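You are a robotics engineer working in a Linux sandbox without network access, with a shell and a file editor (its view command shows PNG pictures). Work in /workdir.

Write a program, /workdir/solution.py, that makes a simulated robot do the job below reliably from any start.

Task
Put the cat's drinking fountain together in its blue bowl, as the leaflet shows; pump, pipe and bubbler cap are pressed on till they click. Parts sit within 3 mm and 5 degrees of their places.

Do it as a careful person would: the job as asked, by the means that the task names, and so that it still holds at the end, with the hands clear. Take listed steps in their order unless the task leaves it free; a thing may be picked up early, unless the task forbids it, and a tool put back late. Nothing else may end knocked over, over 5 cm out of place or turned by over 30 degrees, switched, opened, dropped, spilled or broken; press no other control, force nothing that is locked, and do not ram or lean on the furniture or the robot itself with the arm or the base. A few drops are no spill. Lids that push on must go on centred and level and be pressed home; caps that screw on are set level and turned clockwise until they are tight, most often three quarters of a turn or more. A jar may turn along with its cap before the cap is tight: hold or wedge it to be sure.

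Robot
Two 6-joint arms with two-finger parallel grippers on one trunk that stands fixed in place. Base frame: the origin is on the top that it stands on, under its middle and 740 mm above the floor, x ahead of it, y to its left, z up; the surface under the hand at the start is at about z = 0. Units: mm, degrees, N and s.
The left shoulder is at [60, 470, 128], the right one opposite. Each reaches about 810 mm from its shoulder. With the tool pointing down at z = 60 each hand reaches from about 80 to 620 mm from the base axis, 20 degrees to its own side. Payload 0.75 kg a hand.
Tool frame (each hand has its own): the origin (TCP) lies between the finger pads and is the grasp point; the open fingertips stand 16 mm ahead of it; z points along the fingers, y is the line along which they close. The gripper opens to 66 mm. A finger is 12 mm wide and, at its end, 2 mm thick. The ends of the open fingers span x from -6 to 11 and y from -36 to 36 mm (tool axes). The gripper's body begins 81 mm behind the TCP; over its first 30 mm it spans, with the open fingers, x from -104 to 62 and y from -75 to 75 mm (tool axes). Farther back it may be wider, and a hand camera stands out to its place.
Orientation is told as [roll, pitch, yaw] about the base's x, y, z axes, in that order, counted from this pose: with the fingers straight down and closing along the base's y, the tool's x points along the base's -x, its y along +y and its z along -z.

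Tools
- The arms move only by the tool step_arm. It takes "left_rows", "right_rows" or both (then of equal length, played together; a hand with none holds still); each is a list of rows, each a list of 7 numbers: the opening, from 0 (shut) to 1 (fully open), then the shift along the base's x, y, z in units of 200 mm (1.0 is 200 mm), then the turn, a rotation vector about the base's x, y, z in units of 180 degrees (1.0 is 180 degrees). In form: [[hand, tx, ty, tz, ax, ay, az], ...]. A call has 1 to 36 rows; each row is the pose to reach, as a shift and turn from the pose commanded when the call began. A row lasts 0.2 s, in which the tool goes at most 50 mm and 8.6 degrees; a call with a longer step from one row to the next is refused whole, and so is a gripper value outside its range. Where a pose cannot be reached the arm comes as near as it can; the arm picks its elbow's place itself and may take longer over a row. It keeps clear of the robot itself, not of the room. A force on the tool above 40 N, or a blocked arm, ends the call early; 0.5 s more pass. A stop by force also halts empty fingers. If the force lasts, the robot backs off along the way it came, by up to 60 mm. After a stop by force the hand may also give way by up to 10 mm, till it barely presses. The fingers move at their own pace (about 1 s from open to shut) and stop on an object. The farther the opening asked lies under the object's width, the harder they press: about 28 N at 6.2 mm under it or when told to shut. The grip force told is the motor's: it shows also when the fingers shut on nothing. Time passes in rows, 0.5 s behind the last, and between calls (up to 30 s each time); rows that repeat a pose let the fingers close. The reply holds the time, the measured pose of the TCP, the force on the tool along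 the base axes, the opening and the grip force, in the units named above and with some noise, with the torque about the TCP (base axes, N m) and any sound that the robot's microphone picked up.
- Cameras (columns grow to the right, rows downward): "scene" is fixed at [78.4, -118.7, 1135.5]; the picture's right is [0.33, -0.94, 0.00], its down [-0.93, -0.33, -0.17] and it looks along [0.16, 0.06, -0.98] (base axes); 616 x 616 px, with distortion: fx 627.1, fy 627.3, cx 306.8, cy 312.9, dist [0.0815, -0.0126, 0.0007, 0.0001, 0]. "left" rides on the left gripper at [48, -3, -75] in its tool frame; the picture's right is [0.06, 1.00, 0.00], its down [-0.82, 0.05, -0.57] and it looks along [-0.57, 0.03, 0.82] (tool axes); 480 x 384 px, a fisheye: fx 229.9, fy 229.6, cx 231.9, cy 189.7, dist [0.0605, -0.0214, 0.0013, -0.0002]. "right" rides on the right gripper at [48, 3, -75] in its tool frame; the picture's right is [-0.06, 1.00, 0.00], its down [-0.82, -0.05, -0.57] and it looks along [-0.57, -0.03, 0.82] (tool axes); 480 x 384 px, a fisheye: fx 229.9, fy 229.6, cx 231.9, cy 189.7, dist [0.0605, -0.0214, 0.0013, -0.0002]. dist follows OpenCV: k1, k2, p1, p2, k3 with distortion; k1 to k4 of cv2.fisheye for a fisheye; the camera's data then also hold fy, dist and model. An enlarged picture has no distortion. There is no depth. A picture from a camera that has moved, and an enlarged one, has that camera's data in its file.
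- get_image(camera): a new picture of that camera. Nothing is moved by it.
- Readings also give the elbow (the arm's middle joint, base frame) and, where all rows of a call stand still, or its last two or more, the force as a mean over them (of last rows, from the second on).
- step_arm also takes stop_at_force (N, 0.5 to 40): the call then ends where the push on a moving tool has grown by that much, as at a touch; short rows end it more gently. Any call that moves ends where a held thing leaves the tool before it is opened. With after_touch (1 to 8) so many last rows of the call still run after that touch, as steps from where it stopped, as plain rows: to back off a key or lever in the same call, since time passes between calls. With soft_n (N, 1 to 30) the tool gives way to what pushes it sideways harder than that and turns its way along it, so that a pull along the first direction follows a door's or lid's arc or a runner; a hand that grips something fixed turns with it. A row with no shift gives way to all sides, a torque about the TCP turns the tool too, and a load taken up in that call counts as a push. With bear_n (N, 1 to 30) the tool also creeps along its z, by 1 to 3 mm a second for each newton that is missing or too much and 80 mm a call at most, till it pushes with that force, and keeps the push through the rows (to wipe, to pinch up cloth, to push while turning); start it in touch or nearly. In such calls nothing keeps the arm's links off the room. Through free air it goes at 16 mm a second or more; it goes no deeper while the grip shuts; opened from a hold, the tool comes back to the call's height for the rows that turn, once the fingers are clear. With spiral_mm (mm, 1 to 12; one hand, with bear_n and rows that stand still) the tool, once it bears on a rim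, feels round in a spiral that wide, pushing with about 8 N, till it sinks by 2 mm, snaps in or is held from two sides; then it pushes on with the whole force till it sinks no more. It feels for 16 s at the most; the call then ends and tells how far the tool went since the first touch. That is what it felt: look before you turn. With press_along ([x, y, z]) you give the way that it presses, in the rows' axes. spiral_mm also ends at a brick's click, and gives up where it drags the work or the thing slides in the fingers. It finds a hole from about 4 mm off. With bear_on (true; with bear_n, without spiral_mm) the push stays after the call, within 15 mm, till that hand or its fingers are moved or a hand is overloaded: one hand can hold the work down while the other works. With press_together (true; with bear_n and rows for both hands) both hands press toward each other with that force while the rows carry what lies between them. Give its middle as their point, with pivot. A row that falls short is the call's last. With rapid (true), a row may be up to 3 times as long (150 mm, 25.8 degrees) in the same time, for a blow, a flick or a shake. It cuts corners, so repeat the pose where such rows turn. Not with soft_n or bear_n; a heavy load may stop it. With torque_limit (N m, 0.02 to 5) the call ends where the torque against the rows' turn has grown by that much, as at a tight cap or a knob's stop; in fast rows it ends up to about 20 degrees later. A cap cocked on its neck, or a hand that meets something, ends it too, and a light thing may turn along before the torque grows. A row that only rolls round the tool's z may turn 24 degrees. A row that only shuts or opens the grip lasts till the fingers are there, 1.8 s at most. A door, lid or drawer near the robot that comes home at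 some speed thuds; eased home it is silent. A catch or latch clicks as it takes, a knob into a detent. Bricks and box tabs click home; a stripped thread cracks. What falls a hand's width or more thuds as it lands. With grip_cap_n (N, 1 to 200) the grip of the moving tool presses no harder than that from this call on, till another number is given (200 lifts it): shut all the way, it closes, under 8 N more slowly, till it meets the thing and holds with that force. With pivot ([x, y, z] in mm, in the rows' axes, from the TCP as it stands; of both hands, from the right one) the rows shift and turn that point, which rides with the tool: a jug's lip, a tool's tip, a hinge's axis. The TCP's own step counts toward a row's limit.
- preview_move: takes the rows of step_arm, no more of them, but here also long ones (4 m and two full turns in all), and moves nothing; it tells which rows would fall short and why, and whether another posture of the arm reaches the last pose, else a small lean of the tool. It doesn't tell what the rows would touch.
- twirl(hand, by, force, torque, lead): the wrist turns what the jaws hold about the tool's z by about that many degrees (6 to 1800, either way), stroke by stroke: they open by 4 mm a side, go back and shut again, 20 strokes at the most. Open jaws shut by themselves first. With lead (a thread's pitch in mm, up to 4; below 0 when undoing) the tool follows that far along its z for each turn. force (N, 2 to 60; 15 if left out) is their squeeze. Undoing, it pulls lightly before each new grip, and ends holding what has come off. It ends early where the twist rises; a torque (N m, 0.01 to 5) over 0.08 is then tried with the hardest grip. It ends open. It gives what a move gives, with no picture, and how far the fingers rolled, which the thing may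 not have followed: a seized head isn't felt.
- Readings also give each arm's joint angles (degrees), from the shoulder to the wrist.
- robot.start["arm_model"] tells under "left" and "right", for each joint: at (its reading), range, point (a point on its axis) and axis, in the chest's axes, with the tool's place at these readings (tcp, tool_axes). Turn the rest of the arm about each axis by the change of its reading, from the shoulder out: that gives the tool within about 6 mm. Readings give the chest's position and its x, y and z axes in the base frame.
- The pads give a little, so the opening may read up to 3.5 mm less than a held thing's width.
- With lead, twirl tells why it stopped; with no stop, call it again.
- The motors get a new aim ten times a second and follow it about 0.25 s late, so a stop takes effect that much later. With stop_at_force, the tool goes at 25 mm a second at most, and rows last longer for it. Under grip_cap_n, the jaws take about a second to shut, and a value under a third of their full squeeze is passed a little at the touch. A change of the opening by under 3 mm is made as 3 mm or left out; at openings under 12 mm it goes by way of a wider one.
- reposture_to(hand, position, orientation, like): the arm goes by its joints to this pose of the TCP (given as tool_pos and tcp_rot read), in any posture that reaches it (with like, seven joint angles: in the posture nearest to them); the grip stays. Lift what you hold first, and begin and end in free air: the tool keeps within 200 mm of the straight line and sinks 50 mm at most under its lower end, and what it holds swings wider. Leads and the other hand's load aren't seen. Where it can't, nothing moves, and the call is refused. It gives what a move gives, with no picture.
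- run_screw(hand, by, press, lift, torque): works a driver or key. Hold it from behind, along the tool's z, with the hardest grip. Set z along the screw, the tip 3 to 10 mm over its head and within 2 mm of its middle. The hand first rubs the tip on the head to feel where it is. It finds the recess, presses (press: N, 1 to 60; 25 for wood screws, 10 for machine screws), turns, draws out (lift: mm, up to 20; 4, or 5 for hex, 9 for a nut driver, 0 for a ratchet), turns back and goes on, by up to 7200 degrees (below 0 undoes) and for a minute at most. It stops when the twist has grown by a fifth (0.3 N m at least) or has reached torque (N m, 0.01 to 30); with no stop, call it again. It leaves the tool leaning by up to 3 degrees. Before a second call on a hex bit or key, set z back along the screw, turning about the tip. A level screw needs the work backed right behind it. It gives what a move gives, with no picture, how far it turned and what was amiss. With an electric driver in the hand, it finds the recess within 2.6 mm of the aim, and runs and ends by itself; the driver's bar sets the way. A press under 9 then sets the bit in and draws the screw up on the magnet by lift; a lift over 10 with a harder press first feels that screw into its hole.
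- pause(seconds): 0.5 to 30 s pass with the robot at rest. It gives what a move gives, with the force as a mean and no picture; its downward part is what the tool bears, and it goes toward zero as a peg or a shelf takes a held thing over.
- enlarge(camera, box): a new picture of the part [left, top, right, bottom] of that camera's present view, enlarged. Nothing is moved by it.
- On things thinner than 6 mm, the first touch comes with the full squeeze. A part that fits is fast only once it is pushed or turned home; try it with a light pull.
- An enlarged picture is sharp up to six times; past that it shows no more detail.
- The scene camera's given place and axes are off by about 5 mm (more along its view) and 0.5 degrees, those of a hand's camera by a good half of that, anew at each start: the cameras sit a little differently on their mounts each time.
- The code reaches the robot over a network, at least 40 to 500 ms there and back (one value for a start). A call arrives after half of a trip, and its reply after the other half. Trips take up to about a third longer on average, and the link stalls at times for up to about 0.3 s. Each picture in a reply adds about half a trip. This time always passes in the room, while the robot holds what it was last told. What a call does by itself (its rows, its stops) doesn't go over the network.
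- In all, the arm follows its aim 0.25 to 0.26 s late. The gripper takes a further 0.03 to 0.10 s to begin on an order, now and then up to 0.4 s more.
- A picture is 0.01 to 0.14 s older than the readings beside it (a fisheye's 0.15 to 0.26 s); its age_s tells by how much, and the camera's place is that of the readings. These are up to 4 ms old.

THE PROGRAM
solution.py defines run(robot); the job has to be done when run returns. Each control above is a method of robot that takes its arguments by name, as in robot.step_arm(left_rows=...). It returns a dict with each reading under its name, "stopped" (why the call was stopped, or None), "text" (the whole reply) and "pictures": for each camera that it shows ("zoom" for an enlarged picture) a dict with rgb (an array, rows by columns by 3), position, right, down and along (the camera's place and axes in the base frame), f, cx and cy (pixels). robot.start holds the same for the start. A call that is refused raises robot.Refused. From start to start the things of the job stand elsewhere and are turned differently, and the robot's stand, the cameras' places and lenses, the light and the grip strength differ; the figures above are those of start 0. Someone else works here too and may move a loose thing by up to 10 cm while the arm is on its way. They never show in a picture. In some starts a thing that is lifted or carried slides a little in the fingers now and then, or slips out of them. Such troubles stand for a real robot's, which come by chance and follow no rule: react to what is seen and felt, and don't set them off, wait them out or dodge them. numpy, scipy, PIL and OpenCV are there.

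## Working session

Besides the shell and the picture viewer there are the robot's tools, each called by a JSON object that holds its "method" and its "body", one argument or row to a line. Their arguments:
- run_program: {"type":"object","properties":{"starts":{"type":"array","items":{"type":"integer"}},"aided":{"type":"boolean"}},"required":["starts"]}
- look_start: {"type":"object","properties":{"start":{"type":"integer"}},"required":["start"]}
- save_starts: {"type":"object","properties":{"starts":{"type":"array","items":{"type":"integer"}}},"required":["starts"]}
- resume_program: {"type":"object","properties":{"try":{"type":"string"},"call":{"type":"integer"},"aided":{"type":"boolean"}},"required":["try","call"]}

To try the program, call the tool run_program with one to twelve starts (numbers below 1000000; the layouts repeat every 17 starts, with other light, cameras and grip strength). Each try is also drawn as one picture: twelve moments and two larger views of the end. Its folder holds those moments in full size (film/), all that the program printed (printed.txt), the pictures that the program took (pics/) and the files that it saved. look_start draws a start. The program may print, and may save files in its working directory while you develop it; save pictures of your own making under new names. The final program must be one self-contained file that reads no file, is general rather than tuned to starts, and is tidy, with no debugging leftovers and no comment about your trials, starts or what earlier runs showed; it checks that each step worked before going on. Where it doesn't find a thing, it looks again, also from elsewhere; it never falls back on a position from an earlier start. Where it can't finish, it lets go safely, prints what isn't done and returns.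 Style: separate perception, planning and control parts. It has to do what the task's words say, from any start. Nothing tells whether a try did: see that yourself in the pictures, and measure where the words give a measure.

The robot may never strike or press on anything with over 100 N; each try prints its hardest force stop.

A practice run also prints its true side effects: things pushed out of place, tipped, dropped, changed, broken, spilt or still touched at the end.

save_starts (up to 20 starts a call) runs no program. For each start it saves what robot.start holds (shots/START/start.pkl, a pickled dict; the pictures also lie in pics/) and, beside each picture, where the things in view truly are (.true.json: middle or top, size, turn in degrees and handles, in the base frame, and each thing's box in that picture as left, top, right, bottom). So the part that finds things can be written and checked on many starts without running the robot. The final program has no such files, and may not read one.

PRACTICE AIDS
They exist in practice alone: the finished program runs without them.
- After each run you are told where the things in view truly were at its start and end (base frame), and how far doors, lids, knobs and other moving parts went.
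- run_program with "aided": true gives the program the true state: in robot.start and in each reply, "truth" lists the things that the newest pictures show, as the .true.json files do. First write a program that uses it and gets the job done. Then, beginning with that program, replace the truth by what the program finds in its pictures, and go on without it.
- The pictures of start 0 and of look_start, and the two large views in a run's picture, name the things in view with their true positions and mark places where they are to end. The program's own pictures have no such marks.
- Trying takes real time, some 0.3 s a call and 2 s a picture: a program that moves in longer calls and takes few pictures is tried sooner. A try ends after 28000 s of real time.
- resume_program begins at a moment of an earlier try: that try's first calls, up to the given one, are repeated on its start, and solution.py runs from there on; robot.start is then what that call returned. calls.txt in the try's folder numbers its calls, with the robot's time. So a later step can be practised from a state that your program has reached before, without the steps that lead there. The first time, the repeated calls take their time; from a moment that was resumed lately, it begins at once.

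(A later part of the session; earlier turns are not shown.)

```bash
cd /workdir; cat src/c_edges.py src/d_hand.py src/e_world.py
```

```text
# ======================================================================================
# Perception: pictures, and fitting known edges to them.
# ======================================================================================

FISHEYE_RADIUS = 258


class View:
    """A hand camera's picture, plain or enlarged, and the pose that is taken for its camera."""

    def __init__(self, picture):
        self.rgb = picture["rgb"].astype(np.float32)
        self.size = np.array(self.rgb.shape[1::-1])
        self.focal = np.array([picture["f"], picture.get("fy", picture["f"])])
        self.centre = np.array([picture["cx"], picture["cy"]])
        self.fisheye, self.dist = picture.get("model") == "fisheye", picture.get("dist")
        u, _, vt = np.linalg.svd(np.array([picture["right"], picture["down"], picture["along"]]).T)
        self.pose = pose(picture["position"], u @ vt)
        self.clear = np.ones(self.rgb.shape[:2], np.uint8)
        if self.fisheye:
            self.clear[:] = 0
            cv2.circle(self.clear, tuple(int(c) for c in self.centre), FISHEYE_RADIUS, 1, -1)

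    def bent(self, angle):
        """How far from the centre, in focal lengths, a ray at this angle to the axis shows."""
        if self.fisheye:
            angle = np.minimum(angle, 1.6)
            return angle * np.polyval([*self.dist[::-1], 1], angle ** 2)
        return np.tan(np.minimum(angle, 1.35))

    def pixels(self, points):
        """Where points, given in the camera's frame, show in the picture."""
        r = np.linalg.norm(points[..., :2], axis=-1, keepdims=True) + 1e-9
        return points[..., :2] / r * self.bent(np.arctan2(r, points[..., 2:])) * self.focal + self.centre

    def project(self, points):
        return self.pixels(apply(inverse(self.pose), points))

    def ground(self, pixels, height):
        """Where the pixels' rays meet a level plane."""
        flat = (pixels - self.centre) / self.focal
        angles = np.linspace(0, 1.35, 400)
        angle = np.interp(np.linalg.norm(flat, axis=-1, keepdims=True), self.bent(angles), angles)
        rays = np.concatenate([unit(flat) * np.sin(angle), np.cos(angle)], -1) @ self.pose[:3, :3].T
        return self.pose[:3, 3] + rays * (height - self.pose[2, 3]) / np.minimum(rays[..., 2:], -1e-3)

    def shows(self, pixels):
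        u, v = np.moveaxis(np.round(pixels).astype(int), -1, 0)
        inside = (u > 1) & (v > 1) & (u < self.size[0] - 2) & (v < self.size[1] - 2)
        return inside & (self.clear[np.where(inside, v, 0), np.where(inside, u, 0)] > 0)

    def cover(self, points):
        """The mask of the convex outline round the points."""
        mask = np.zeros_like(self.clear)
        cv2.fillConvexPoly(mask, cv2.convexHull(self.project(points).round().astype(np.int32)), 1)
        return mask > 0


def sample(image, pixels):
    """The image at the pixels, of any array shape, interpolated."""
    flat = pixels.reshape(-1, 2).astype(np.float32)
    grid = np.vstack([flat, np.zeros((-len(flat) % 1024, 2), np.float32)]).reshape(-1, 1024, 2)
    values = cv2.remap(image, grid, None, cv2.INTER_LINEAR, borderMode=cv2.BORDER_REPLICATE)
    return values.reshape(len(grid) * 1024, -1)[:len(flat)].reshape(*pixels.shape[:-1], -1)


class Model:
    """Bodies that move as one: (shape, pose in the model) pairs."""

    def __init__(self, bodies):
        self.bodies = list(bodies)

    def corners(self, place):
        """Points round the model's outside, when it stands at the place."""
        return np.vstack([apply(place @ body, circle(radius, height, 16))
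                          for shape, body in self.bodies for radius, height in shape.start])

    def hides(self, points, eye):
        hidden = np.zeros(len(points), bool)
        for shape, place in self.bodies:
            back = inverse(place)
            hidden |= shape.hides(apply(back, points), apply(back, eye))
        return hidden

    def outline(self, eye, focal):
        """The edges that can be seen from the eye, about every four pixels."""
        pieces = []
        for shape, place in self.bodies:
            local = apply(inverse(place), eye)
            points, tangents, weights = shape.outline(local, 4 * np.linalg.norm(local) / focal)
            pieces.append((apply(place, points), tangents @ place[:3, :3].T, weights))
        points, tangents, weights = (np.concatenate(part) for part in zip(*pieces))
        seen = ~self.hides(points + 0.02 * unit(eye - points), eye)
        return points[seen], tangents[seen], weights[seen]


class Pinched(Model):
    """A soft part that is squeezed oval, by so much along a direction of its own."""

    BULGE = 0.9

    def __init__(self, shape, direction, squeeze):
        super().__init__([(shape, pose())])
        across = np.cross(UP, direction)
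        self.give = squeeze / 2 * (self.BULGE * np.outer(across, across) - np.outer(direction, direction))

    def outline(self, eye, focal):
        points, tangents, weights = super().outline(eye, focal)
        return points + unit(points * [1, 1, 0]) @ self.give, tangents, weights


class EdgeProbe:
    """The picture's edges across each edge point of a model at a given pose."""

    STEP = 0.5

    def __init__(self, view, model, place, reach, screens=()):
        to_camera = inverse(view.pose) @ place
        eye = inverse(to_camera)[:3, 3]
        points, tangents, weights = model.outline(eye, view.focal[0])
        keep = view.shows(view.pixels(apply(to_camera, points)))
        for screen, screen_place in screens:
            back = inverse(screen_place) @ place
            keep[keep] = ~screen.hides(apply(back, points[keep]), apply(back, eye))
        self.points, tangents, self.weights = points[keep], tangents[keep], weights[keep]
        self.count = len(self.points)
        if self.count < 8:
            self.count = 0
            return

        def image_of(p):
            return view.pixels(apply(to_camera, p))

        self.pixels = image_of(self.points)
        along = unit(image_of(self.points + 0.05 * tangents) - self.pixels)
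        self.normals = along[:, ::-1] * [1, -1]
        moves = [np.tile(axis, (self.count, 1)) for axis in np.eye(3)]
        moves += [np.radians(np.cross(axis, self.points)) for axis in np.eye(3)]
        self.slopes = np.stack([((image_of(self.points + 0.01 * move) - self.pixels) * self.normals).sum(1) * 100
                                for move in moves], 1)
        self.offsets = np.arange(-reach, reach + 0.1, self.STEP)
        line = self.pixels[:, None] + self.offsets[:, None] * self.normals[:, None]
        colour = np.mean([sample(view.rgb, line + side * along[:, None]) for side in (-1.6, 0, 1.6)], 0)
        change = np.linalg.norm(ndimage.gaussian_filter1d(colour, 1.3, axis=1, order=1), axis=2) / self.STEP
        change *= view.shows(line)
        left, middle, right = change[:, :-2], change[:, 1:-1], change[:, 2:]
        row, column = np.nonzero((middle > left) & (middle >= right) & (left > 0) & (right > 0))
        a, b, c = left[row, column], middle[row, column], right[row, column]
        contrast = b / (ndimage.uniform_filter1d(colour.mean(2), 7, axis=1)[row, column + 1] + 25)
        self.peaks = np.zeros(change.shape)
        self.places = np.tile(self.offsets, (self.count, 1))
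        self.peaks[row, column + 1] = contrast ** 2 / (contrast ** 2 + 0.07 ** 2)
        self.places[row, column + 1] += self.STEP * 0.5 * (a - c) / (a - 2 * b + c)

    def attraction(self, width):
        """For each offset of each point: how well its best edge suits, and where that edge lies."""
        best, target = np.zeros(self.peaks.shape), np.zeros(self.peaks.shape)
        span = int(np.ceil(2.5 * width / self.STEP))
        peaks, places = (np.pad(table, ((0, 0), (span, span))) for table in (self.peaks, self.places))
        for start in range(2 * span + 1):
            window = slice(start, start + len(self.offsets))
            suits = peaks[:, window] * np.exp(-0.5 * ((places[:, window] - self.offsets) / width) ** 2)
            better = suits > best
            best[better], target[better] = suits[better], places[:, window][better]
        return best, target

    def pull(self, tables, changes):
        index = np.round((changes @ self.slopes.T - self.offsets[0]) / self.STEP).astype(int)
        inside = (index >= 0) & (index < len(self.offsets))
        rows, index = np.arange(self.count), np.where(inside, index, 0)
        return tables[0][rows, index] * inside * self.weights, tables[1][rows, index]


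class Fit:
    """A model's fitted pose, the edges' information and pull there, and the share of edges found."""

    def __init__(self, place, information, pull, support, count):
        self.pose, self.information, self.pull = place, information, pull
        self.support, self.count = support, count


EDGE_NOISE = 1.5


def fit_model(views, model, guess, spread, screens=(), tries=120):
    """Fits the model's pose to the edges in the views.

    spread is the doubt in the guess: a 6 x 6 covariance or six deviations, in the model's axes.
    screens are (model, pose) pairs that may hide it. Many starting poses are tried at once.
    """
    spread = np.asarray(spread, float)
    covariance = np.diag(spread ** 2) if spread.ndim == 1 else spread
    covariance = covariance + 1e-6 * np.eye(6)
    prior = np.linalg.inv(covariance)
    scatter = np.random.default_rng(0).multivariate_normal(np.zeros(6), covariance, tries)
    scatter[0] = 0
    place = guess
    for stage in range(3):
        probes = [EdgeProbe(view, model, place, 4, screens) for view in views]
        views_used = [view for view, probe in zip(views, probes) if probe.count]
        probes = [probe for probe in probes if probe.count]
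        if not probes:
            return Fit(guess, np.zeros((6, 6)), np.zeros(6), 0.0, 0)
        changes, widths = np.zeros((1, 6)), (1.0, 0.7, 0.7)
        if stage < 2:
            changes = scatter
            doubt = max(np.percentile((scatter @ probe.slopes.T).std(0), 80) for probe in probes)
            if stage == 1:
                changes, doubt = scatter[:tries // 3] * min(1, 2.0 / (doubt + 1e-6)), min(doubt, 2.0)
            probes = [EdgeProbe(view, model, place, int(min(2.5 * doubt + 4, 60)), screens) for view in views_used]
            widths = np.geomspace(np.clip(doubt / 3, 1.0, 4.0), 0.8, 4)
        so_far = six_of(inverse(guess) @ place)
        for width in widths:
            tables = [probe.attraction(width) for probe in probes]
            for _ in range(4):
                information, push = np.zeros((len(changes), 6, 6)), np.zeros((len(changes), 6))
                score = np.zeros(len(changes))
                for probe, table in zip(probes, tables):
                    weight, target = probe.pull(table, changes)
                    pairs = (probe.slopes[:, :, None] * probe.slopes[:, None, :]).reshape(-1, 36)
                    information += (weight @ pairs).reshape(-1, 6, 6) / EDGE_NOISE ** 2
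                    push += (weight * target) @ probe.slopes / EDGE_NOISE ** 2
                    score += weight.sum(1)
                changes = np.linalg.solve(information + prior, (push - prior @ so_far)[..., None])[..., 0]
        total = changes + so_far
        best = np.argmax(score - 0.5 * ((total @ prior) * total).sum(1))
        place = place @ twist(changes[best])
    weight_sum = sum(probe.weights.sum() for probe in probes)
    return Fit(place, information[best], prior @ total[best], score[best] / weight_sum,
               sum(probe.count for probe in probes))


# ======================================================================================
# The robot's build: fingers, hand camera and the arm's kinematics.
# ======================================================================================

FULL_OPENING = 66.0
FINGERTIP = 16.0
PINCH_POINT = pose([2.5, 0, 14])
UPPER_ARM_BEND = 11.225
CAMERA_PLACE = np.array([48.0, 0.0, -75.0])
SIGHT_ANGLE = 14.0  # from the tool's axis to the middle of what the camera sees past the fingers


class Fingers:
    """The two fingers in the tool's frame, at a given opening."""

    EDGES = np.array([[(9.2, 0.8, 12.2), (16.1, 15.3, -21.9)],
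                      [(1.1, -0.1, 16.2), (-3.1, 0.1, 15.0)],
                      [(-2.9, 0.15, 14.1), (-16.1, 3.8, -23.3)]])
    BLOCKS = ([(8.5, -0.3, 16.5), (8.5, 2, 16.5), (-3.5, -0.3, 16.5), (-3.5, 2, 16.5),
               (21, 6, -40), (21, 24, -40), (-32, 7.5, -58), (-32, 28, -58)],
              [(23, 6.5, -33), (23, 27, -33), (27, 7, -44), (27, 29, -44),
               (20, 7, -85), (20, 34, -85), (-32, 8, -60), (-32, 8, -85), (-32, 34, -85), (-32, 30, -58)])

    def __init__(self, gap):
        self.gap = gap

    def both(self, points):
        one = np.asarray(points, float) + [0, self.gap / 2, 0]
        return one, one * [1, -1, 1]

    def outline(self, eye, focal):
        points, tangents = [], []
        for a, b in np.concatenate(self.both(self.EDGES)):
            count = int(np.linalg.norm(b - a) * 0.7) + 4
            points.append(np.linspace(a, b, count))
            tangents.append(np.tile(unit(b - a), (count, 1)))
        return np.vstack(points), np.vstack(tangents), np.ones(sum(map(len, points)))

    def blank(self, view, mount):
        """Marks the part of a hand camera's view that the gripper fills."""
        mask = np.zeros_like(view.clear)
        for block in self.BLOCKS:
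            for corners in self.both(block):
                t = np.linspace(0, 1, 9)[:, None, None, None]
                points = apply(inverse(mount), (corners[:, None] * t + corners * (1 - t)).reshape(-1, 3))
                points = points[points[:, 2] > 0.35 * np.linalg.norm(points, axis=1)]
                cv2.fillConvexPoly(mask, cv2.convexHull(view.pixels(points).round().astype(np.int32)), 1)
        if view.fisheye:
            mask[-45:] = 1
        view.clear[cv2.dilate(mask, np.ones((5, 5), np.uint8)) > 0] = 0


class Linkage:
    """One arm's kinematics. Joint angles are counted alike for both arms."""

    def __init__(self, model, chest):
        points = np.array(model["point"]) + chest
        self.shoulder = points[1]
        self.upper, self.fore = np.linalg.norm(points[3] - points[1]), np.linalg.norm(points[5] - points[3])
        self.hand = np.linalg.norm(model["tcp"] + chest - points[5])
        sense = np.sign(model["axis"][0][2])
        self.sense = np.array([sense, 1, 1, sense, 1, sense])
        self.limits = np.delete(np.array(model["range"], float), 2, 0)

    def frames(self, q):
        """The tool's pose, a point on each joint's axis, and the axes."""
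        base = rot_z(q[0])
        elbow = self.shoulder + (base @ rot_y(q[1] + UPPER_ARM_BEND))[:, 2] * self.upper
        fore = base @ rot_y(q[1] + q[2])
        wrist = elbow + fore[:, 2] * self.fore
        rolled = fore @ rot_z(q[3])
        hand = rolled @ rot_y(q[4]) @ rot_z(q[5])
        return (pose(wrist + hand[:, 2] * self.hand, hand),
                np.array([self.shoulder, self.shoulder, elbow, wrist, wrist, wrist]),
                np.array([UP, base[:, 1], base[:, 1], fore[:, 2], rolled[:, 1], hand[:, 2]]))

    def forward(self, q):
        return self.frames(q)[0]

    def jacobian(self, q):
        """The tool's shift (mm) and turn (degrees) for a degree of each joint."""
        tool, points, axes = self.frames(q)
        return np.vstack([np.radians(np.cross(axes, tool[:3, 3] - points)).T, axes.T])

    def solve(self, tool):
        """The elbow-up joint angles for a pose of the tool, or None beyond the arm's length."""
        wrist = tool[:3, 3] - tool[:3, 2] * self.hand - self.shoulder
        d = np.linalg.norm(wrist)
        if not 30 < d < self.upper + self.fore - 0.01:
            return None
        heading, slope = bearing(wrist), np.degrees(np.arctan2(np.hypot(wrist[0], wrist[1]), wrist[2]))
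        inner = np.degrees(np.arccos((self.upper ** 2 + d * d - self.fore ** 2) / (2 * self.upper * d)))
        outer = np.degrees(np.arccos((self.fore ** 2 + d * d - self.upper ** 2) / (2 * self.fore * d)))
        m = (rot_z(heading) @ rot_y(slope + outer)).T @ tool[:3, :3]
        return np.array([heading, slope - inner - UPPER_ARM_BEND, inner + outer + UPPER_ARM_BEND,
                         bearing(m[:, 2]), angle_between(m[:, 2], UP), bearing([-m[2, 0], m[2, 1]])])

    def loads(self, q):
        """The arm's own weight on each joint, in the hand's weight times a metre."""
        tool, points, axes = self.frames(q)
        masses = ((points[2], 0.39, 2), (points[3], 0.26, 3), (tool[:3, 3] - 100 * tool[:3, 2], 1.0, 6))
        return sum(mass * (np.cross(UP, place - points) * axes).sum(1) * (np.arange(6) < joints)
                   for place, mass, joints in masses) / 1000


# ======================================================================================
# Perception: where the things are, and how far the arms' readings are off.
# ======================================================================================

SIDES = ("left", "right")


def is_lying(place):
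    return bool(abs(place[2, 2]) < 0.5)


class Thing:
    """A part, or an assembly of parts, at a pose in the base frame."""

    def __init__(self, kind, place, model=None):
        self.kind, self.pose = kind, place
        self.model = model or Model([(SHAPES[kind], pose())])

    @property
    def corners(self):
        return self.model.corners(self.pose)

    @property
    def has_pockets(self):
        shapes = [shape for shape, _ in self.model.bodies]
        return SHAPES["tray"] in shapes and SHAPES["dish"] not in shapes

    def play(self, shift, turn):
        """Deviations for the thing sliding and turning on the table, as far as a turn would show."""
        return np.array([shift, shift, 0, 0, 0, turn * (self.has_pockets or is_lying(self.pose))])


class World:
    """One Kalman filter over the things' poses and both arms' reading errors.

    An arm's errors are offsets and sag in its joints, offsets of its stand and of its hand,
    and a small remainder that belongs to the present posture alone.
    """

    REMAINDER = np.array([0.4, 0.4, 0.5, 0.15, 0.15, 0.1])
    ARM_SPREAD = np.r_[REMAINDER, [1.5] * 6, [0.5, 0.5, 2.0, 2.0], [2.0, 2.0, 1.5, 0.3, 0.3], [1.0] * 3, [0.3] * 3]

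    def __init__(self, links):
        self.links, self.things = links, []
        count = len(self.ARM_SPREAD)
        self.span = {side: slice(i * count, (i + 1) * count) for i, side in enumerate(SIDES)}
        self.errors = {side: np.zeros(count) for side in SIDES}
        self.covariance = np.diag(np.tile(self.ARM_SPREAD, 2) ** 2)
        self.leaflet = None

    def effects(self, side, q):
        """The shift and turn of the tool for a unit of each of the arm's errors."""
        link = self.links[side]
        tool, joints = link.forward(q), link.jacobian(q)
        return np.hstack([np.eye(6), joints, (joints * link.loads(q))[:, 1:5],
                          carried(tool[:3, 3] - link.shoulder)[:, :5], np.kron(np.eye(2), tool[:3, :3])])

    def tool(self, side, q):
        """Where the tool truly is at these joint readings."""
        return nudged(self.links[side].forward(q), self.effects(side, q) @ self.errors[side])

    def joints(self, side, tool):
        """The joint readings that truly bring the tool to a pose, or None."""
        q = self.links[side].solve(tool)
        for _ in range(2):
            if q is not None:
                q = self.links[side].solve(nudged(tool, -self.effects(side, q) @ self.errors[side]))
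        return q

    def moved(self, side, change):
        """Lets go of the remainder as the posture changes."""
        keep = np.exp(-np.abs(change).max() / 25)
        index = np.arange(6) + self.span[side].start
        self.errors[side][:6] *= keep
        self.covariance[index] *= keep
        self.covariance[:, index] *= keep
        self.covariance[index, index] += (1 - keep ** 2) * self.REMAINDER ** 2

    def index(self, thing):
        return np.arange(6) + 2 * len(self.ARM_SPREAD) + 6 * self.things.index(thing)

    def add(self, thing, spread, holder=None):
        """Takes in a thing; if its pose is reckoned from a holding arm, it shares that arm's errors."""
        rows = np.zeros((6, len(self.covariance)))
        if holder:
            lever = thing.pose[:3, 3] - holder.tool[:3, 3]
            rows[:, self.span[holder.side]] = carried(lever) @ self.effects(holder.side, holder.q)
        link = self.covariance @ rows.T
        self.covariance = np.block([[self.covariance, link], [link.T, rows @ link + np.diag(np.square(spread))]])
        self.things.append(thing)

    def remove(self, thing):
        index = self.index(thing)
        self.covariance = np.delete(np.delete(self.covariance, index, 0), index, 1)
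        self.things.remove(thing)

    def doubt(self, thing, spread):
        """Allows for the thing having moved by about this much."""
        index = self.index(thing)
        self.covariance[index, index] += np.square(spread)

    def sensitivity(self, view, thing):
        """How the thing's pose, as seen in a hand's view and in its own axes, hangs on the state."""
        rows = np.zeros((6, len(self.covariance)))
        rows[:, self.index(thing)] = np.eye(6)
        lever = thing.pose[:3, 3] - view.tool[:3, 3]
        rows[:, self.span[view.side]] = -carried(lever) @ self.effects(view.side, view.q)
        return np.kron(np.eye(2), thing.pose[:3, :3].T) @ rows

    def expected_spread(self, view, thing):
        rows = self.sensitivity(view, thing)
        return rows @ self.covariance @ rows.T + fit_bias(view, thing.model, thing.pose)

    def update(self, view, thing, fit, gate=30.0):
        """Takes in a fit of the thing to the view, unless it is too unlikely."""
        rows = self.sensitivity(view, thing)
        spread = self.expected_spread(view, thing)
        damping = np.linalg.inv(np.eye(6) + fit.information @ spread)
        push = damping @ (fit.information @ six_of(inverse(thing.pose) @ fit.pose) + fit.pull)
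        if push @ spread @ push > gate:
            return False
        link = self.covariance @ rows.T
        change = link @ push
        self.covariance -= link @ damping @ fit.information @ link.T
        self.covariance = (self.covariance + self.covariance.T) / 2
        for side in SIDES:
            self.errors[side] += change[self.span[side]]
        for other in self.things:
            other.pose = nudged(other.pose, change[self.index(other)])
        self.place_view(view)
        return True

    def add_sighted(self, thing, view):
        """Takes in a thing that rests on the table, of which the view tells the direction alone."""
        self.add(thing, thing.play(60, 7) + [0, 0, 0.3, 0.2, 0.2, 0.01])
        ray = unit(apply(inverse(thing.pose), view.pose[:3, 3]))
        across = block_diag((np.eye(3) - np.outer(ray, ray)) / 3.0 ** 2, np.zeros((3, 3)))
        self.update(view, thing, Fit(thing.pose, across, np.zeros(6), 1.0, 0))

    def place_view(self, view):
        """Gives a hand camera's view the pose that suits the present estimate."""
        view.tool = self.tool(view.side, view.q)
        view.pose = view.tool @ view.mount


def fit_bias(view, model, place):
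    """The covariance of what a fit gets wrong however many edges it finds: above all, the range."""
    ray = apply(inverse(place), view.pose[:3, 3])
    distance, radius = np.linalg.norm(ray), max(shape.radius for shape, _ in model.bodies)
    blur = 0.1 + 0.25 * distance / view.focal[0]
    return block_diag(np.outer(ray, ray) * (blur / radius) ** 2 + np.eye(3) * blur ** 2,
                      np.eye(3) * np.degrees(blur / radius) ** 2)
```

```bash
cd /workdir; cat src/f_find.py src/h_plan.py
```

```text
# ======================================================================================
# Perception: finding the leaflet and the loose parts on the table.
# ======================================================================================

TABLE = ((-20.0, -620.0), (730.0, 620.0))
LEAFLET_WIDTH, LEAFLET_HEIGHT, LEAFLET_DEPTH, LEAFLET_LEAN = 420.0, 265.0, 193.0, 27.0
TRUNK = (((0, 0), 52, 45), ((0, 0), 38, 100), ((-20, 0), 42, 700))
ARM_STAND = ((105, 22), (70, 170))

# Blueness, greenness and lightness beside the table's wood, and how much each may vary.
COLOURS = {"bowl": ((0.85, 0.05, -0.4), (0.15, 0.05, 0.3)), "pump": ((0.47, -0.03, -0.75), (0.07, 0.05, 0.2)),
           "sleeve": ((0.95, -0.04, -0.5), (0.14, 0.04, 0.25)), "pipe": ((0.45, -0.04, 0.05), (0.06, 0.03, 0.22)),
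           "tray": ((0.41, -0.03, 0.3), (0.06, 0.03, 0.22)), "pod": ((0.55, 0.18, -0.5), (0.08, 0.045, 0.25)),
           "dish": ((0.48, -0.03, 0.05), (0.06, 0.03, 0.3)), "ring": ((-0.45, -0.07, -0.35), (0.15, 0.05, 0.3)),
           "cup": ((0.67, 0.01, -0.3), (0.12, 0.05, 0.28)), "cap": ((0.41, -0.03, 0.35), (0.06, 0.03, 0.22))}


def fixed_columns(world):
    """The trunk and the arms' stands, as (centre, radius, height)."""
    return [*TRUNK, *((link.shoulder[:2], *size) for link in world.links.values() for size in ARM_STAND)]


def sheet_points(across, up):
    """Points of the leaflet's leaning sheet; its origin is the middle of its front edge."""
    across, up = np.broadcast_arrays(np.asarray(across, float), np.asarray(up, float))
    return np.stack([up * np.tan(np.radians(LEAFLET_LEAN)), across, up], -1).reshape(-1, 3)


def grown(mask, pixels):
    return cv2.dilate(mask.astype(np.uint8), cv2.getStructuringElement(cv2.MORPH_ELLIPSE, (2 * pixels + 1,) * 2)) > 0


class Overview:
    """A wide view of the table, with its colours told apart from the wood."""

    def __init__(self, view):
        self.view = view
        ground = view.ground(np.indices(view.size[::-1])[::-1].transpose(1, 2, 0), 0)[..., :2]
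        self.table = (view.clear > 0) & (ground > TABLE[0]).all(2) & (ground < TABLE[1]).all(2)
        colour = np.log(cv2.GaussianBlur(view.rgb, (0, 0), 0.7) + 10)
        blue = colour[..., 2] - colour[..., 0]
        colour -= np.median(colour[self.table & (blue <= np.percentile(blue[self.table], 40))], 0)
        self.tints = colour @ np.array([[-1, -0.5, 1 / 3], [0, 1, 1 / 3], [1, -0.5, 1 / 3]])
        self.not_wood = np.abs(self.tints[..., 0] - 0.03) > 0.25

    def at(self, image, points):
        """The image's values where the points show, and 0 where they don't."""
        pixels = self.view.project(points)
        shown = self.view.shows(pixels)
        u, v = np.moveaxis(pixels.round().astype(int), -1, 0) * shown
        return image[v, u] * shown

    def open_table(self, world, things):
        """The mask of the table where neither the robot, the leaflet nor one of these things hides it."""
        hidden = np.zeros_like(self.table)
        for centre, radius, height in fixed_columns(world):
            hidden |= self.view.cover(np.vstack([circle(radius, z, 24, centre) for z in (0, min(height, 170))]))
        for thing in things:
            hidden |= self.view.cover(thing.corners)
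        if world.leaflet is not None:
            sheet = sheet_points(np.linspace(-0.5, 0.5, 12)[:, None] * LEAFLET_WIDTH, np.linspace(0, LEAFLET_HEIGHT, 8))
            foot = sheet * [LEAFLET_DEPTH / sheet[:, 0].max(), 1, 0]
            hidden |= grown(self.view.cover(apply(world.leaflet, np.vstack([sheet, foot]))), 2)
        return self.table & ~grown(hidden, 2)

    def blobs(self, free):
        """Masks of the patches that are not wood, the largest first."""
        patches = ndimage.binary_opening(ndimage.binary_closing(self.not_wood & free) & free, np.ones((2, 2)))
        labels, _ = ndimage.label(ndimage.binary_fill_holes(patches) & free)
        sizes = np.bincount(labels.ravel())[1:]
        return [labels == index + 1 for index in np.argsort(-sizes) if sizes[index] >= 60]

    def mismatch(self, blob, kind):
        """How far the blob's colour is from that of a kind of part, in squared deviations."""
        blue, green, light = self.tints[blob & self.not_wood].T
        mean, spread = COLOURS[kind]
        return (((np.array([np.median(blue), np.percentile(green, 85), np.median(light)]) - mean) / spread) ** 2).sum()

    def overlay(self, blob, free, model, stance):
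        """Slides a part's silhouette over the blob: its best pose, and how well the two then overlap."""
        middle = model.corners(stance).mean(0)
        place = shifted(stance, self.view.ground(np.argwhere(blob).mean(0)[::-1], middle[2]) - middle)
        votes = np.where(blob, 1.0, -1.0 * free).astype(np.float32)
        for _ in range(2):
            outline = self.view.cover(model.corners(place))
            if not outline.any():
                return place, 0.0
            window = ndimage.find_objects(outline.astype(int))[0]
            reach = int(np.sqrt(outline.sum()) / 2) + 2
            around = np.pad(votes, reach)[tuple(slice(part.start, part.stop + 2 * reach) for part in window)]
            scores = cv2.matchTemplate(around, outline[window].astype(np.float32), cv2.TM_CCORR)
            middle = model.corners(place).mean(0)
            pixel = self.view.project(middle) + cv2.minMaxLoc(scores)[3] - reach
            place = shifted(place, self.view.ground(pixel, middle[2]) - middle)
        corners = model.corners(place)
        outline = self.view.cover(corners)
        in_sight = min((outline & free).sum() / max(outline.sum(), 1), self.at(self.view.clear, corners).mean() + 0.15)
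        return place, (outline & blob).sum() / (outline & free | blob).sum() * min(1, in_sight / 0.7)

    def guesses(self, blob, free, fountain):
        """The things, each at a pose, that the blob may be by its colour and outline."""
        spots = self.view.ground(np.argwhere(blob)[:, ::-1], 10)[:, :2]
        heading = bearing(np.linalg.eigh(np.cov(spots.T))[1][:, 1])
        filled = len(fountain.bodies) > 1
        options = [Thing("bowl", pose(), fountain)] if filled else []
        options += [Thing(kind, stance) for kind in COLOURS for stance in stances(kind, heading)
                    if self.mismatch(blob, kind) < 14 and not (filled and kind == "bowl")]
        things = []
        for option in options:
            place, overlap = self.overlay(blob, free, option.model, option.pose)
            if overlap > 0.55:
                spins = range(0, 360 if option.kind == "bowl" else 120, 20) if option.has_pockets else [0]
                things += [Thing(option.kind, spun(place, spin), option.model) for spin in spins]
        return things


def lying(kind, heading):
    """The pose of a part that lies on its side, with its axis toward the heading."""
    shape = SHAPES[kind]
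    slopes = np.arange(80, 100, 0.1)
    drops = np.array([(shape.start @ [np.sin(slope), -np.cos(slope)]).max() for slope in np.radians(slopes)])
    best = np.argmin(drops + np.cos(np.radians(slopes)) * shape.height / 2)
    return pose(UP * drops[best], rot_z(heading) @ rot_y(slopes[best]))


def stances(kind, heading):
    """The poses in which a part may rest on the table, when its outline is longest toward the heading."""
    if kind == "pipe":
        return [lying(kind, heading), lying(kind, heading + 180), pose()]
    return [pose()]


def find_leaflet(overviews):
    """The leaflet's pose that best parts white paper from wood along its front and sides, or None."""
    half = LEAFLET_WIDTH / 2
    along, rising = np.linspace(-half + 8, half - 8, 15), np.linspace(8, 110, 6)
    sides = np.array([[-1], [1]])
    maps = [(overview, np.where(overview.not_wood, np.clip(overview.tints[..., 2] * 2 + 1.2, -1, 1), -1.0),
             np.where(overview.not_wood, -1.0, 1.0)) for overview in overviews]
    best, steps = np.array([480.0, 0.0, 0.0]), np.array([20.0, 20.0, 6.0])
    for counts, margin in (((12, 20, 7), 18), ((3, 3, 3), 9), ((3, 3, 3), 5), ((3, 3, 3), 4)):
        inside = np.vstack([sheet_points(along, margin), sheet_points(sides * (half - margin), rising)])
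        outside = np.vstack([sheet_points(along, 0) - [margin, 0, 0], sheet_points(sides * (half + margin), rising)])
        options = best + steps * np.array(list(product(*(range(-count, count + 1) for count in counts))))
        turns = Rotation.from_euler("z", options[:, 2:], degrees=True).as_matrix()
        scores = np.zeros((len(options), len(inside)))
        for overview, paper, wood in maps:
            on, off = (overview.at(image, points @ turns.transpose(0, 2, 1) + options[:, None] * [1, 1, 0])
                       for image, points in ((paper, inside), (wood, outside)))
            scores += np.where(on * off == 0, 0, np.minimum(on, off) + 0.5 * (on + off)) / 2
        scores = np.clip(scores, -2, 2).mean(1)
        best, steps = options[scores.argmax()], steps / 2.5
    return pose(best * [1, 1, 0], rot_z(best[2])) if scores.max() > 0.4 else None


# ======================================================================================
# Planning: room for the arm, grasps and routes.
# ======================================================================================

def block_points(corners, spacing):
    """Points on the faces of a block, from its 2 x 2 x 2 corners."""
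    corners = np.array(corners, float).reshape(2, 2, 2, 3)
    lengths = [np.linalg.norm(np.diff(corners, axis=axis), axis=3).max() for axis in range(3)]
    steps = np.array(list(product(*(np.linspace(0, 1, int(length / spacing) + 2) for length in lengths))))
    steps = steps[(steps % 1 == 0).any(1)]
    return np.einsum("ni,nj,nk,ijkc->nc", *(np.stack([1 - t, t], 1) for t in steps.T), corners)


def finger_points(lower, upper, spacing):
    """Points on a piece of finger between two (x range, y range, z) sections."""
    return block_points([(x, y, z) for xs, ys, z in (lower, upper) for x in xs for y in ys], spacing)


class Hull:
    """Points on the gripper, in the tool's frame, each with the room that it must be given."""

    FINGER = np.vstack([finger_points(((-3.5, 8.5), (0, 2), 16), ((-10, 12), (2, 8), -2), 3.5),
                        finger_points(((-10, 12), (2, 8), -2), ((-25, 24), (6, 25), -40), 6),
                        finger_points(((-25, 27), (6, 29), -40), ((-33, 27), (7, 38), -81), 7)])
    BODY = np.vstack([block_points(list(product(*ranges)), 16) for ranges in (
        ((-38, 38), (-75, 75), (-115, -81)),
        ((36, 62), (-16, 16), (-95, -64)),
        ((-104, -38), (-25, 25), (-115, -81)),
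        ((-130, -50), (-25, 25), (-160, -115)))])

    def __init__(self, gap, load=None, caution=1.0):
        self.points = np.vstack([*Fingers(gap).both(self.FINGER), self.BODY])
        self.room = caution * np.interp(-self.points[:, 2], [-16, 0, 40, 81], [0.5, 2, 5, 9])
        if load is not None:
            rims = np.vstack([circle(radius, height, int(8 + radius / 2)) for radius, height in SHAPES[load.kind].start])
            self.points = np.vstack([self.points, apply(load.pose, rims)])
            self.room = np.r_[self.room, np.zeros(len(rims))]


WALL_Y = 680.0


def column_distance(points, centre, radius, height):
    return np.maximum(np.hypot(points[:, 0] - centre[0], points[:, 1] - centre[1]) - radius, points[:, 2] - height)


def leaflet_distance(points, place):
    """Distance to the wedge that the leaflet fills; its origin is the middle of its front edge."""
    x, y, z = apply(inverse(place), points).T
    lean = np.radians(LEAFLET_LEAN)
    beyond = np.stack([z * np.sin(lean) - x * np.cos(lean), np.abs(y) - LEAFLET_WIDTH / 2,
                       z - LEAFLET_HEIGHT, x - LEAFLET_DEPTH])
    return np.where(beyond.max(0) > 0, np.linalg.norm(np.maximum(beyond, 0), axis=0), beyond.max(0))


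class Space:
    """Tells how much room an arm has in a posture."""

    AMPLE = 30.0

    def __init__(self, world, side, ignore=None):
        self.world, self.side, self.link = world, side, world.links[side]
        self.bodies = [(shape, thing.pose @ place) for thing in world.things if thing is not ignore
                       for shape, place in thing.model.bodies]
        self.columns = fixed_columns(world)

    def clearance(self, points, room, skim):
        above = np.where(skim & (points[:, 2] > room), np.inf, points[:, 2])
        distance = np.minimum(above, WALL_Y - points[:, 1])
        for column in self.columns:
            distance = np.minimum(distance, column_distance(points, *column))
        if self.world.leaflet is not None:
            distance = np.minimum(distance, leaflet_distance(points, self.world.leaflet) - np.clip(room, 2, 8))
        least = min(self.AMPLE, (distance - room).min())
        for shape, place in self.bodies:
            local = apply(inverse(place), points)
            near = column_distance(local, (0, 0), shape.radius, shape.height) - room < least
            if near.any():
                least = min(least, (shape.distance(local[near]) - room[near]).min())
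        return least

    def room(self, q, hull, skim=False):
        """The least room to spare; with skim, the table counts only where it would be touched."""
        tool, joints, _ = self.link.frames(q)
        spine = np.vstack([np.linspace(joints[2], joints[3], 8), apply(tool, np.outer([-165, -135], UP))])
        return self.clearance(np.vstack([apply(tool, hull.points), spine]),
                              np.r_[hull.room, [48.0] * len(spine)], skim)

    def strain(self, q):
        """A cost for a stretched arm, a straight wrist and joints near their stops; inf beyond them."""
        if q is None:
            return np.inf
        margins = np.minimum(q - self.link.limits[:, 0], self.link.limits[:, 1] - q)
        margins = np.r_[margins, (q[2] - UPPER_ARM_BEND - 10) / 2, q[4] - 12]
        return np.inf if margins.min() < 4 else (np.maximum(0, 1 - margins / 22) ** 2).sum() * 6

    def cost(self, tool, hull, heights):
        """What speaks against taking the tool straight through these heights over a pose."""
        postures = [self.link.solve(shifted(tool, UP * height)) for height in heights]
        strain = max(self.strain(q) for q in postures)
        if strain == np.inf or np.abs(postures[-1] - postures[0]).max() > 90:
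            return np.inf
        least = np.inf
        for q in postures:
            least = min(least, self.room(q, hull, skim=True))
            if least < 0:
                return np.inf
        return strain + 3 * max(0, 1 - least / 8) ** 2

    def route(self, start, goal, hull):
        """Postures that lead from start to goal with room to spare, or with the most that is found."""
        def raised(q, height):
            higher = self.link.solve(shifted(self.link.forward(q), UP * height))
            near = self.strain(higher) < np.inf and np.abs(higher - q).max() < 90
            return higher if near else q - [0, height / 8, 0, 0, 0, 0]

        def folded(q):
            return np.array([q[0], min(q[1], -20), 85, q[3] / 2, np.clip(q[4], 30, 100), q[5]])

        routes = [[start, goal]]
        for height in (50, 110, 180, 260):
            first, last = raised(start, height), raised(goal, height)
            routes += [[start, first, goal], [start, last, goal], [start, first, last, goal]]
        routes.append([start, raised(start, 60), folded(start), folded(goal), raised(goal, 60), goal])
        ends = self.room(start, hull), self.room(goal, hull)
        best, best_lack = None, np.inf
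        for route in routes:
            path = spaced(route, self.link, 20, 8)
            steps = np.arange(len(path))
            needed = np.minimum(np.minimum(ends[0] + 3 * steps, ends[1] + 3 * steps[::-1]) - 1, 22)
            lack = -np.inf
            for q, need in zip(path, needed):
                lack = max(lack, need - self.room(q, hull))
                if lack >= best_lack:
                    break
            if lack < best_lack:
                best, best_lack = route, lack
            if best_lack <= 0:
                break
        return best


def spaced(route, link, shift, turn):
    """Postures along a route, so close that the tool's steps keep within the shift and the turn."""
    path = [route[0]]
    for a, b in zip(route, route[1:]):
        speeds = np.abs([link.jacobian(q) @ (b - a) for q in np.linspace(a, b, 5)])
        count = max(np.linalg.norm(speeds[:, :3], axis=1).max() / shift,
                    np.linalg.norm(speeds[:, 3:], axis=1).max() / turn)
        path += list(np.linspace(a, b, int(count) + 2)[1:])
    return path


class Hold:
    """How a part is taken: the fingertips' height on it and its width there.

    A soft part is only pinched a little, to keep it round, and is pushed down with the fingers at the tamp opening.
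    """

    def __init__(self, height, width, pinch=None, tamp=None):
        self.height, self.width, self.pinch, self.tamp, self.soft = height, width, pinch, tamp, pinch is not None
        self.opening, self.release = min(FULL_OPENING, width + min(16, width / 2)), min(FULL_OPENING, width + 8)


HOLDS = {"pump": Hold(16, 44), "sleeve": Hold(11, 59, 2.2, 50), "pipe": Hold(72, 18), "tray": Hold(12, 30),
         "pod": Hold(8.5, 40), "dish": Hold(7, 32), "ring": Hold(2.8, 32, 1.4, 23), "cup": Hold(11.5, 58),
         "cap": Hold(7, 32)}
HOVER = 55.0


class Grasp:
    """A part, an arm, the tool's pose in the part's frame, and the part's poses where it is taken and left."""

    def __init__(self, thing, side, grip, source, target, cost):
        self.thing, self.side, self.grip = thing, side, grip
        self.source, self.target, self.cost = source, target, cost


def grip_pose(kind, angle):
    """The tool in a standing part's frame, leaning by the angle, with its lowest corner at the hold's height."""
    lean = np.radians(abs(angle))
    height = HOLDS[kind].height + 2 * np.cos(lean) + 6 * np.sin(lean)
    return pose(UP * height, tool_rotation(0, angle)) @ inverse(PINCH_POINT)


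def lying_grip_pose(kind, angle, height, roll):
    """The tool in a lying part's frame, at an angle to its axis and rolled about it, just clear of the table."""
    lean, hold = np.radians(abs(abs(angle) - 90)), HOLDS[kind]
    room = hold.width / 2 - 2 - 6 * np.sin(lean) - (hold.opening / 2 + 2) * np.sin(np.radians(abs(roll)))
    return pose(UP * height, tool_rotation(roll, angle)) @ pose([-2.5, 0, min(7.0, room / np.cos(lean)) - FINGERTIP])


def grips(kind, source, target):
    """Poses of the tool in the part's frame that may suit both its poses, each with its cost, the cheapest first."""
    height = HOLDS[kind].height
    if not is_lying(source):
        options = [(grip_pose(kind, lean), (lean / 18) ** 2) for lean in range(-36, 43, 6)]
    elif not is_lying(target):
        options = [(lying_grip_pose(kind, angle, height, 0), cost)
                   for angle, cost in ((-63, 0), (-55, 0.3), (-70, 0.8), (-47, 1.5), (-75, 2))]
    else:
        places = height, SHAPES[kind].height - height
        options = [(lying_grip_pose(kind, end * (90 + lean), place, roll), abs(lean) / 18 + abs(roll) / 4)
                   for lean, end, place, roll in product(range(-54, 55, 9), (1, -1), places, range(-12, 13, 6))]
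    return sorted(options, key=lambda option: option[1])


def spins_for(place, spacing):
    """The turns of a part about its own axis to choose from; a lying part has its x straight up or down."""
    if is_lying(place):
        return bearing(place[2, :2]) + np.array([0, 180])
    return np.arange(0, 360, spacing)


def best_pose(space, places, grip, hull, heights, spacing=15):
    """Of the part's possible poses, with all their spins, the one that suits the grip best."""
    options = []
    for place in places:
        for spin in spins_for(place, spacing):
            part = spun(place, spin)
            q = space.link.solve(part @ grip)
            if space.strain(q) < np.inf:
                options.append((space.strain(q) + (q[3] / 90) ** 2 + 0.3 * (q[5] / 120) ** 2, part))
    best = (np.inf, None)
    for awkward, part in sorted(options, key=lambda option: option[0]):
        if awkward >= best[0]:
            break
        q = space.link.solve(part @ grip)
        cost = space.cost(part @ grip, hull, heights) - space.strain(q) + awkward
        if cost < best[0]:
            best = (cost, part)
    return best


def plan_grasp(world, thing, targets, rise, caution=1.0, ignore=None):
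    """The best way to bring a part to one of the targets, which it enters from the rise above."""
    wide, narrow = Hull(HOLDS[thing.kind].opening, caution=caution), Hull(HOLDS[thing.kind].release)
    best = None
    for (grip, cost), side in product(grips(thing.kind, thing.pose, targets[0]), SIDES):
        if best and cost >= best.cost:
            break
        space = Space(world, side, ignore or thing)
        taking, source = best_pose(space, [thing.pose], grip, wide, (0, 20, HOVER))
        if best and cost + taking >= best.cost or source is None:
            continue
        leaving, target = best_pose(space, targets, grip, narrow, (0, rise / 2, rise + 25))
        if target is not None and (best is None or cost + taking + leaving < best.cost):
            best = Grasp(thing, side, grip, source, target, cost + taking + leaving)
    return best


def resting_places(world, thing, standing):
    """Poses for a part on free patches of the table, the nearest first; a lying part points to a shoulder."""
    spots = np.array([thing.pose[:3, 3], *product(range(200, 480, 45), range(-360, 361, 45), [0])]) * [1, 1, 0]
    space = Space(world, SIDES[0], thing)
    for spot in sorted(spots, key=lambda spot: np.linalg.norm(spot[:2] - thing.pose[:2, 3])):
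        shoulder = min((link.shoulder for link in world.links.values()), key=lambda at: np.linalg.norm(at - spot))
        stance = pose() if standing else lying(thing.kind, bearing(shoulder - spot))
        place = shifted(stance, spot - thing.model.corners(stance).mean(0) * [1, 1, 0])
        corners = thing.model.corners(place) + UP
        if space.clearance(corners, np.zeros(len(corners)), skim=True) > 28:
            yield place


def plan_detour(world, thing, targets, rise, caution):
    """A way to put a part down elsewhere, so that it can then be brought to one of the targets."""
    def leads_on(place):
        onward = plan_grasp(world, Thing(thing.kind, place), targets, rise, ignore=thing)
        return onward and onward.cost < 4

    for standing in [False] * is_lying(thing.pose) + [True]:
        places = list(islice(filter(leads_on, islice(resting_places(world, thing, standing), 30)), 5))
        grasp = places and plan_grasp(world, thing, places, 20, caution)
        if grasp:
            return grasp
    return None


def plan_fetch(world, things, targets, rise):
    """The best grasp on one of like things, with less room if need be, and whether it leads right to a target."""
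    for caution in (1.0, 0.6, 0.25, 0.05):
        grasps = [plan_grasp(world, thing, targets, rise, caution) for thing in things]
        if any(grasps):
            return min(filter(None, grasps), key=lambda grasp: grasp.cost), True
        detour = plan_detour(world, things[0], targets, rise, caution)
        if detour:
            return detour, False
    return None, False


def viewpoint(world, side, point, distance, slant):
    """A pose of the tool with room round it, from which its camera sees the point at about that slant."""
    space, hull = Space(world, side), Hull(FULL_OPENING)
    best = (np.inf, None)
    for turn, lean, farther in product((0, 25, -25, 50, -50, 80, -80), (0, -9, 9, -18, 18), (0, 70)):
        cost = (turn / 60) ** 2 + (lean / 10) ** 2 + farther / 25
        if cost < best[0]:
            rotation = tool_rotation(bearing(point - space.link.shoulder) + turn, slant + lean - SIGHT_ANGLE)
            tool = pose(point, rotation) @ pose(-CAMERA_PLACE - rot_y(-SIGHT_ANGLE)[:, 2] * (distance + farther))
            q = space.link.solve(tool)
            cost += space.strain(q)
            if cost < best[0] and space.room(q, hull) > 20:
                best = (cost, tool)
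    return best[1]
```

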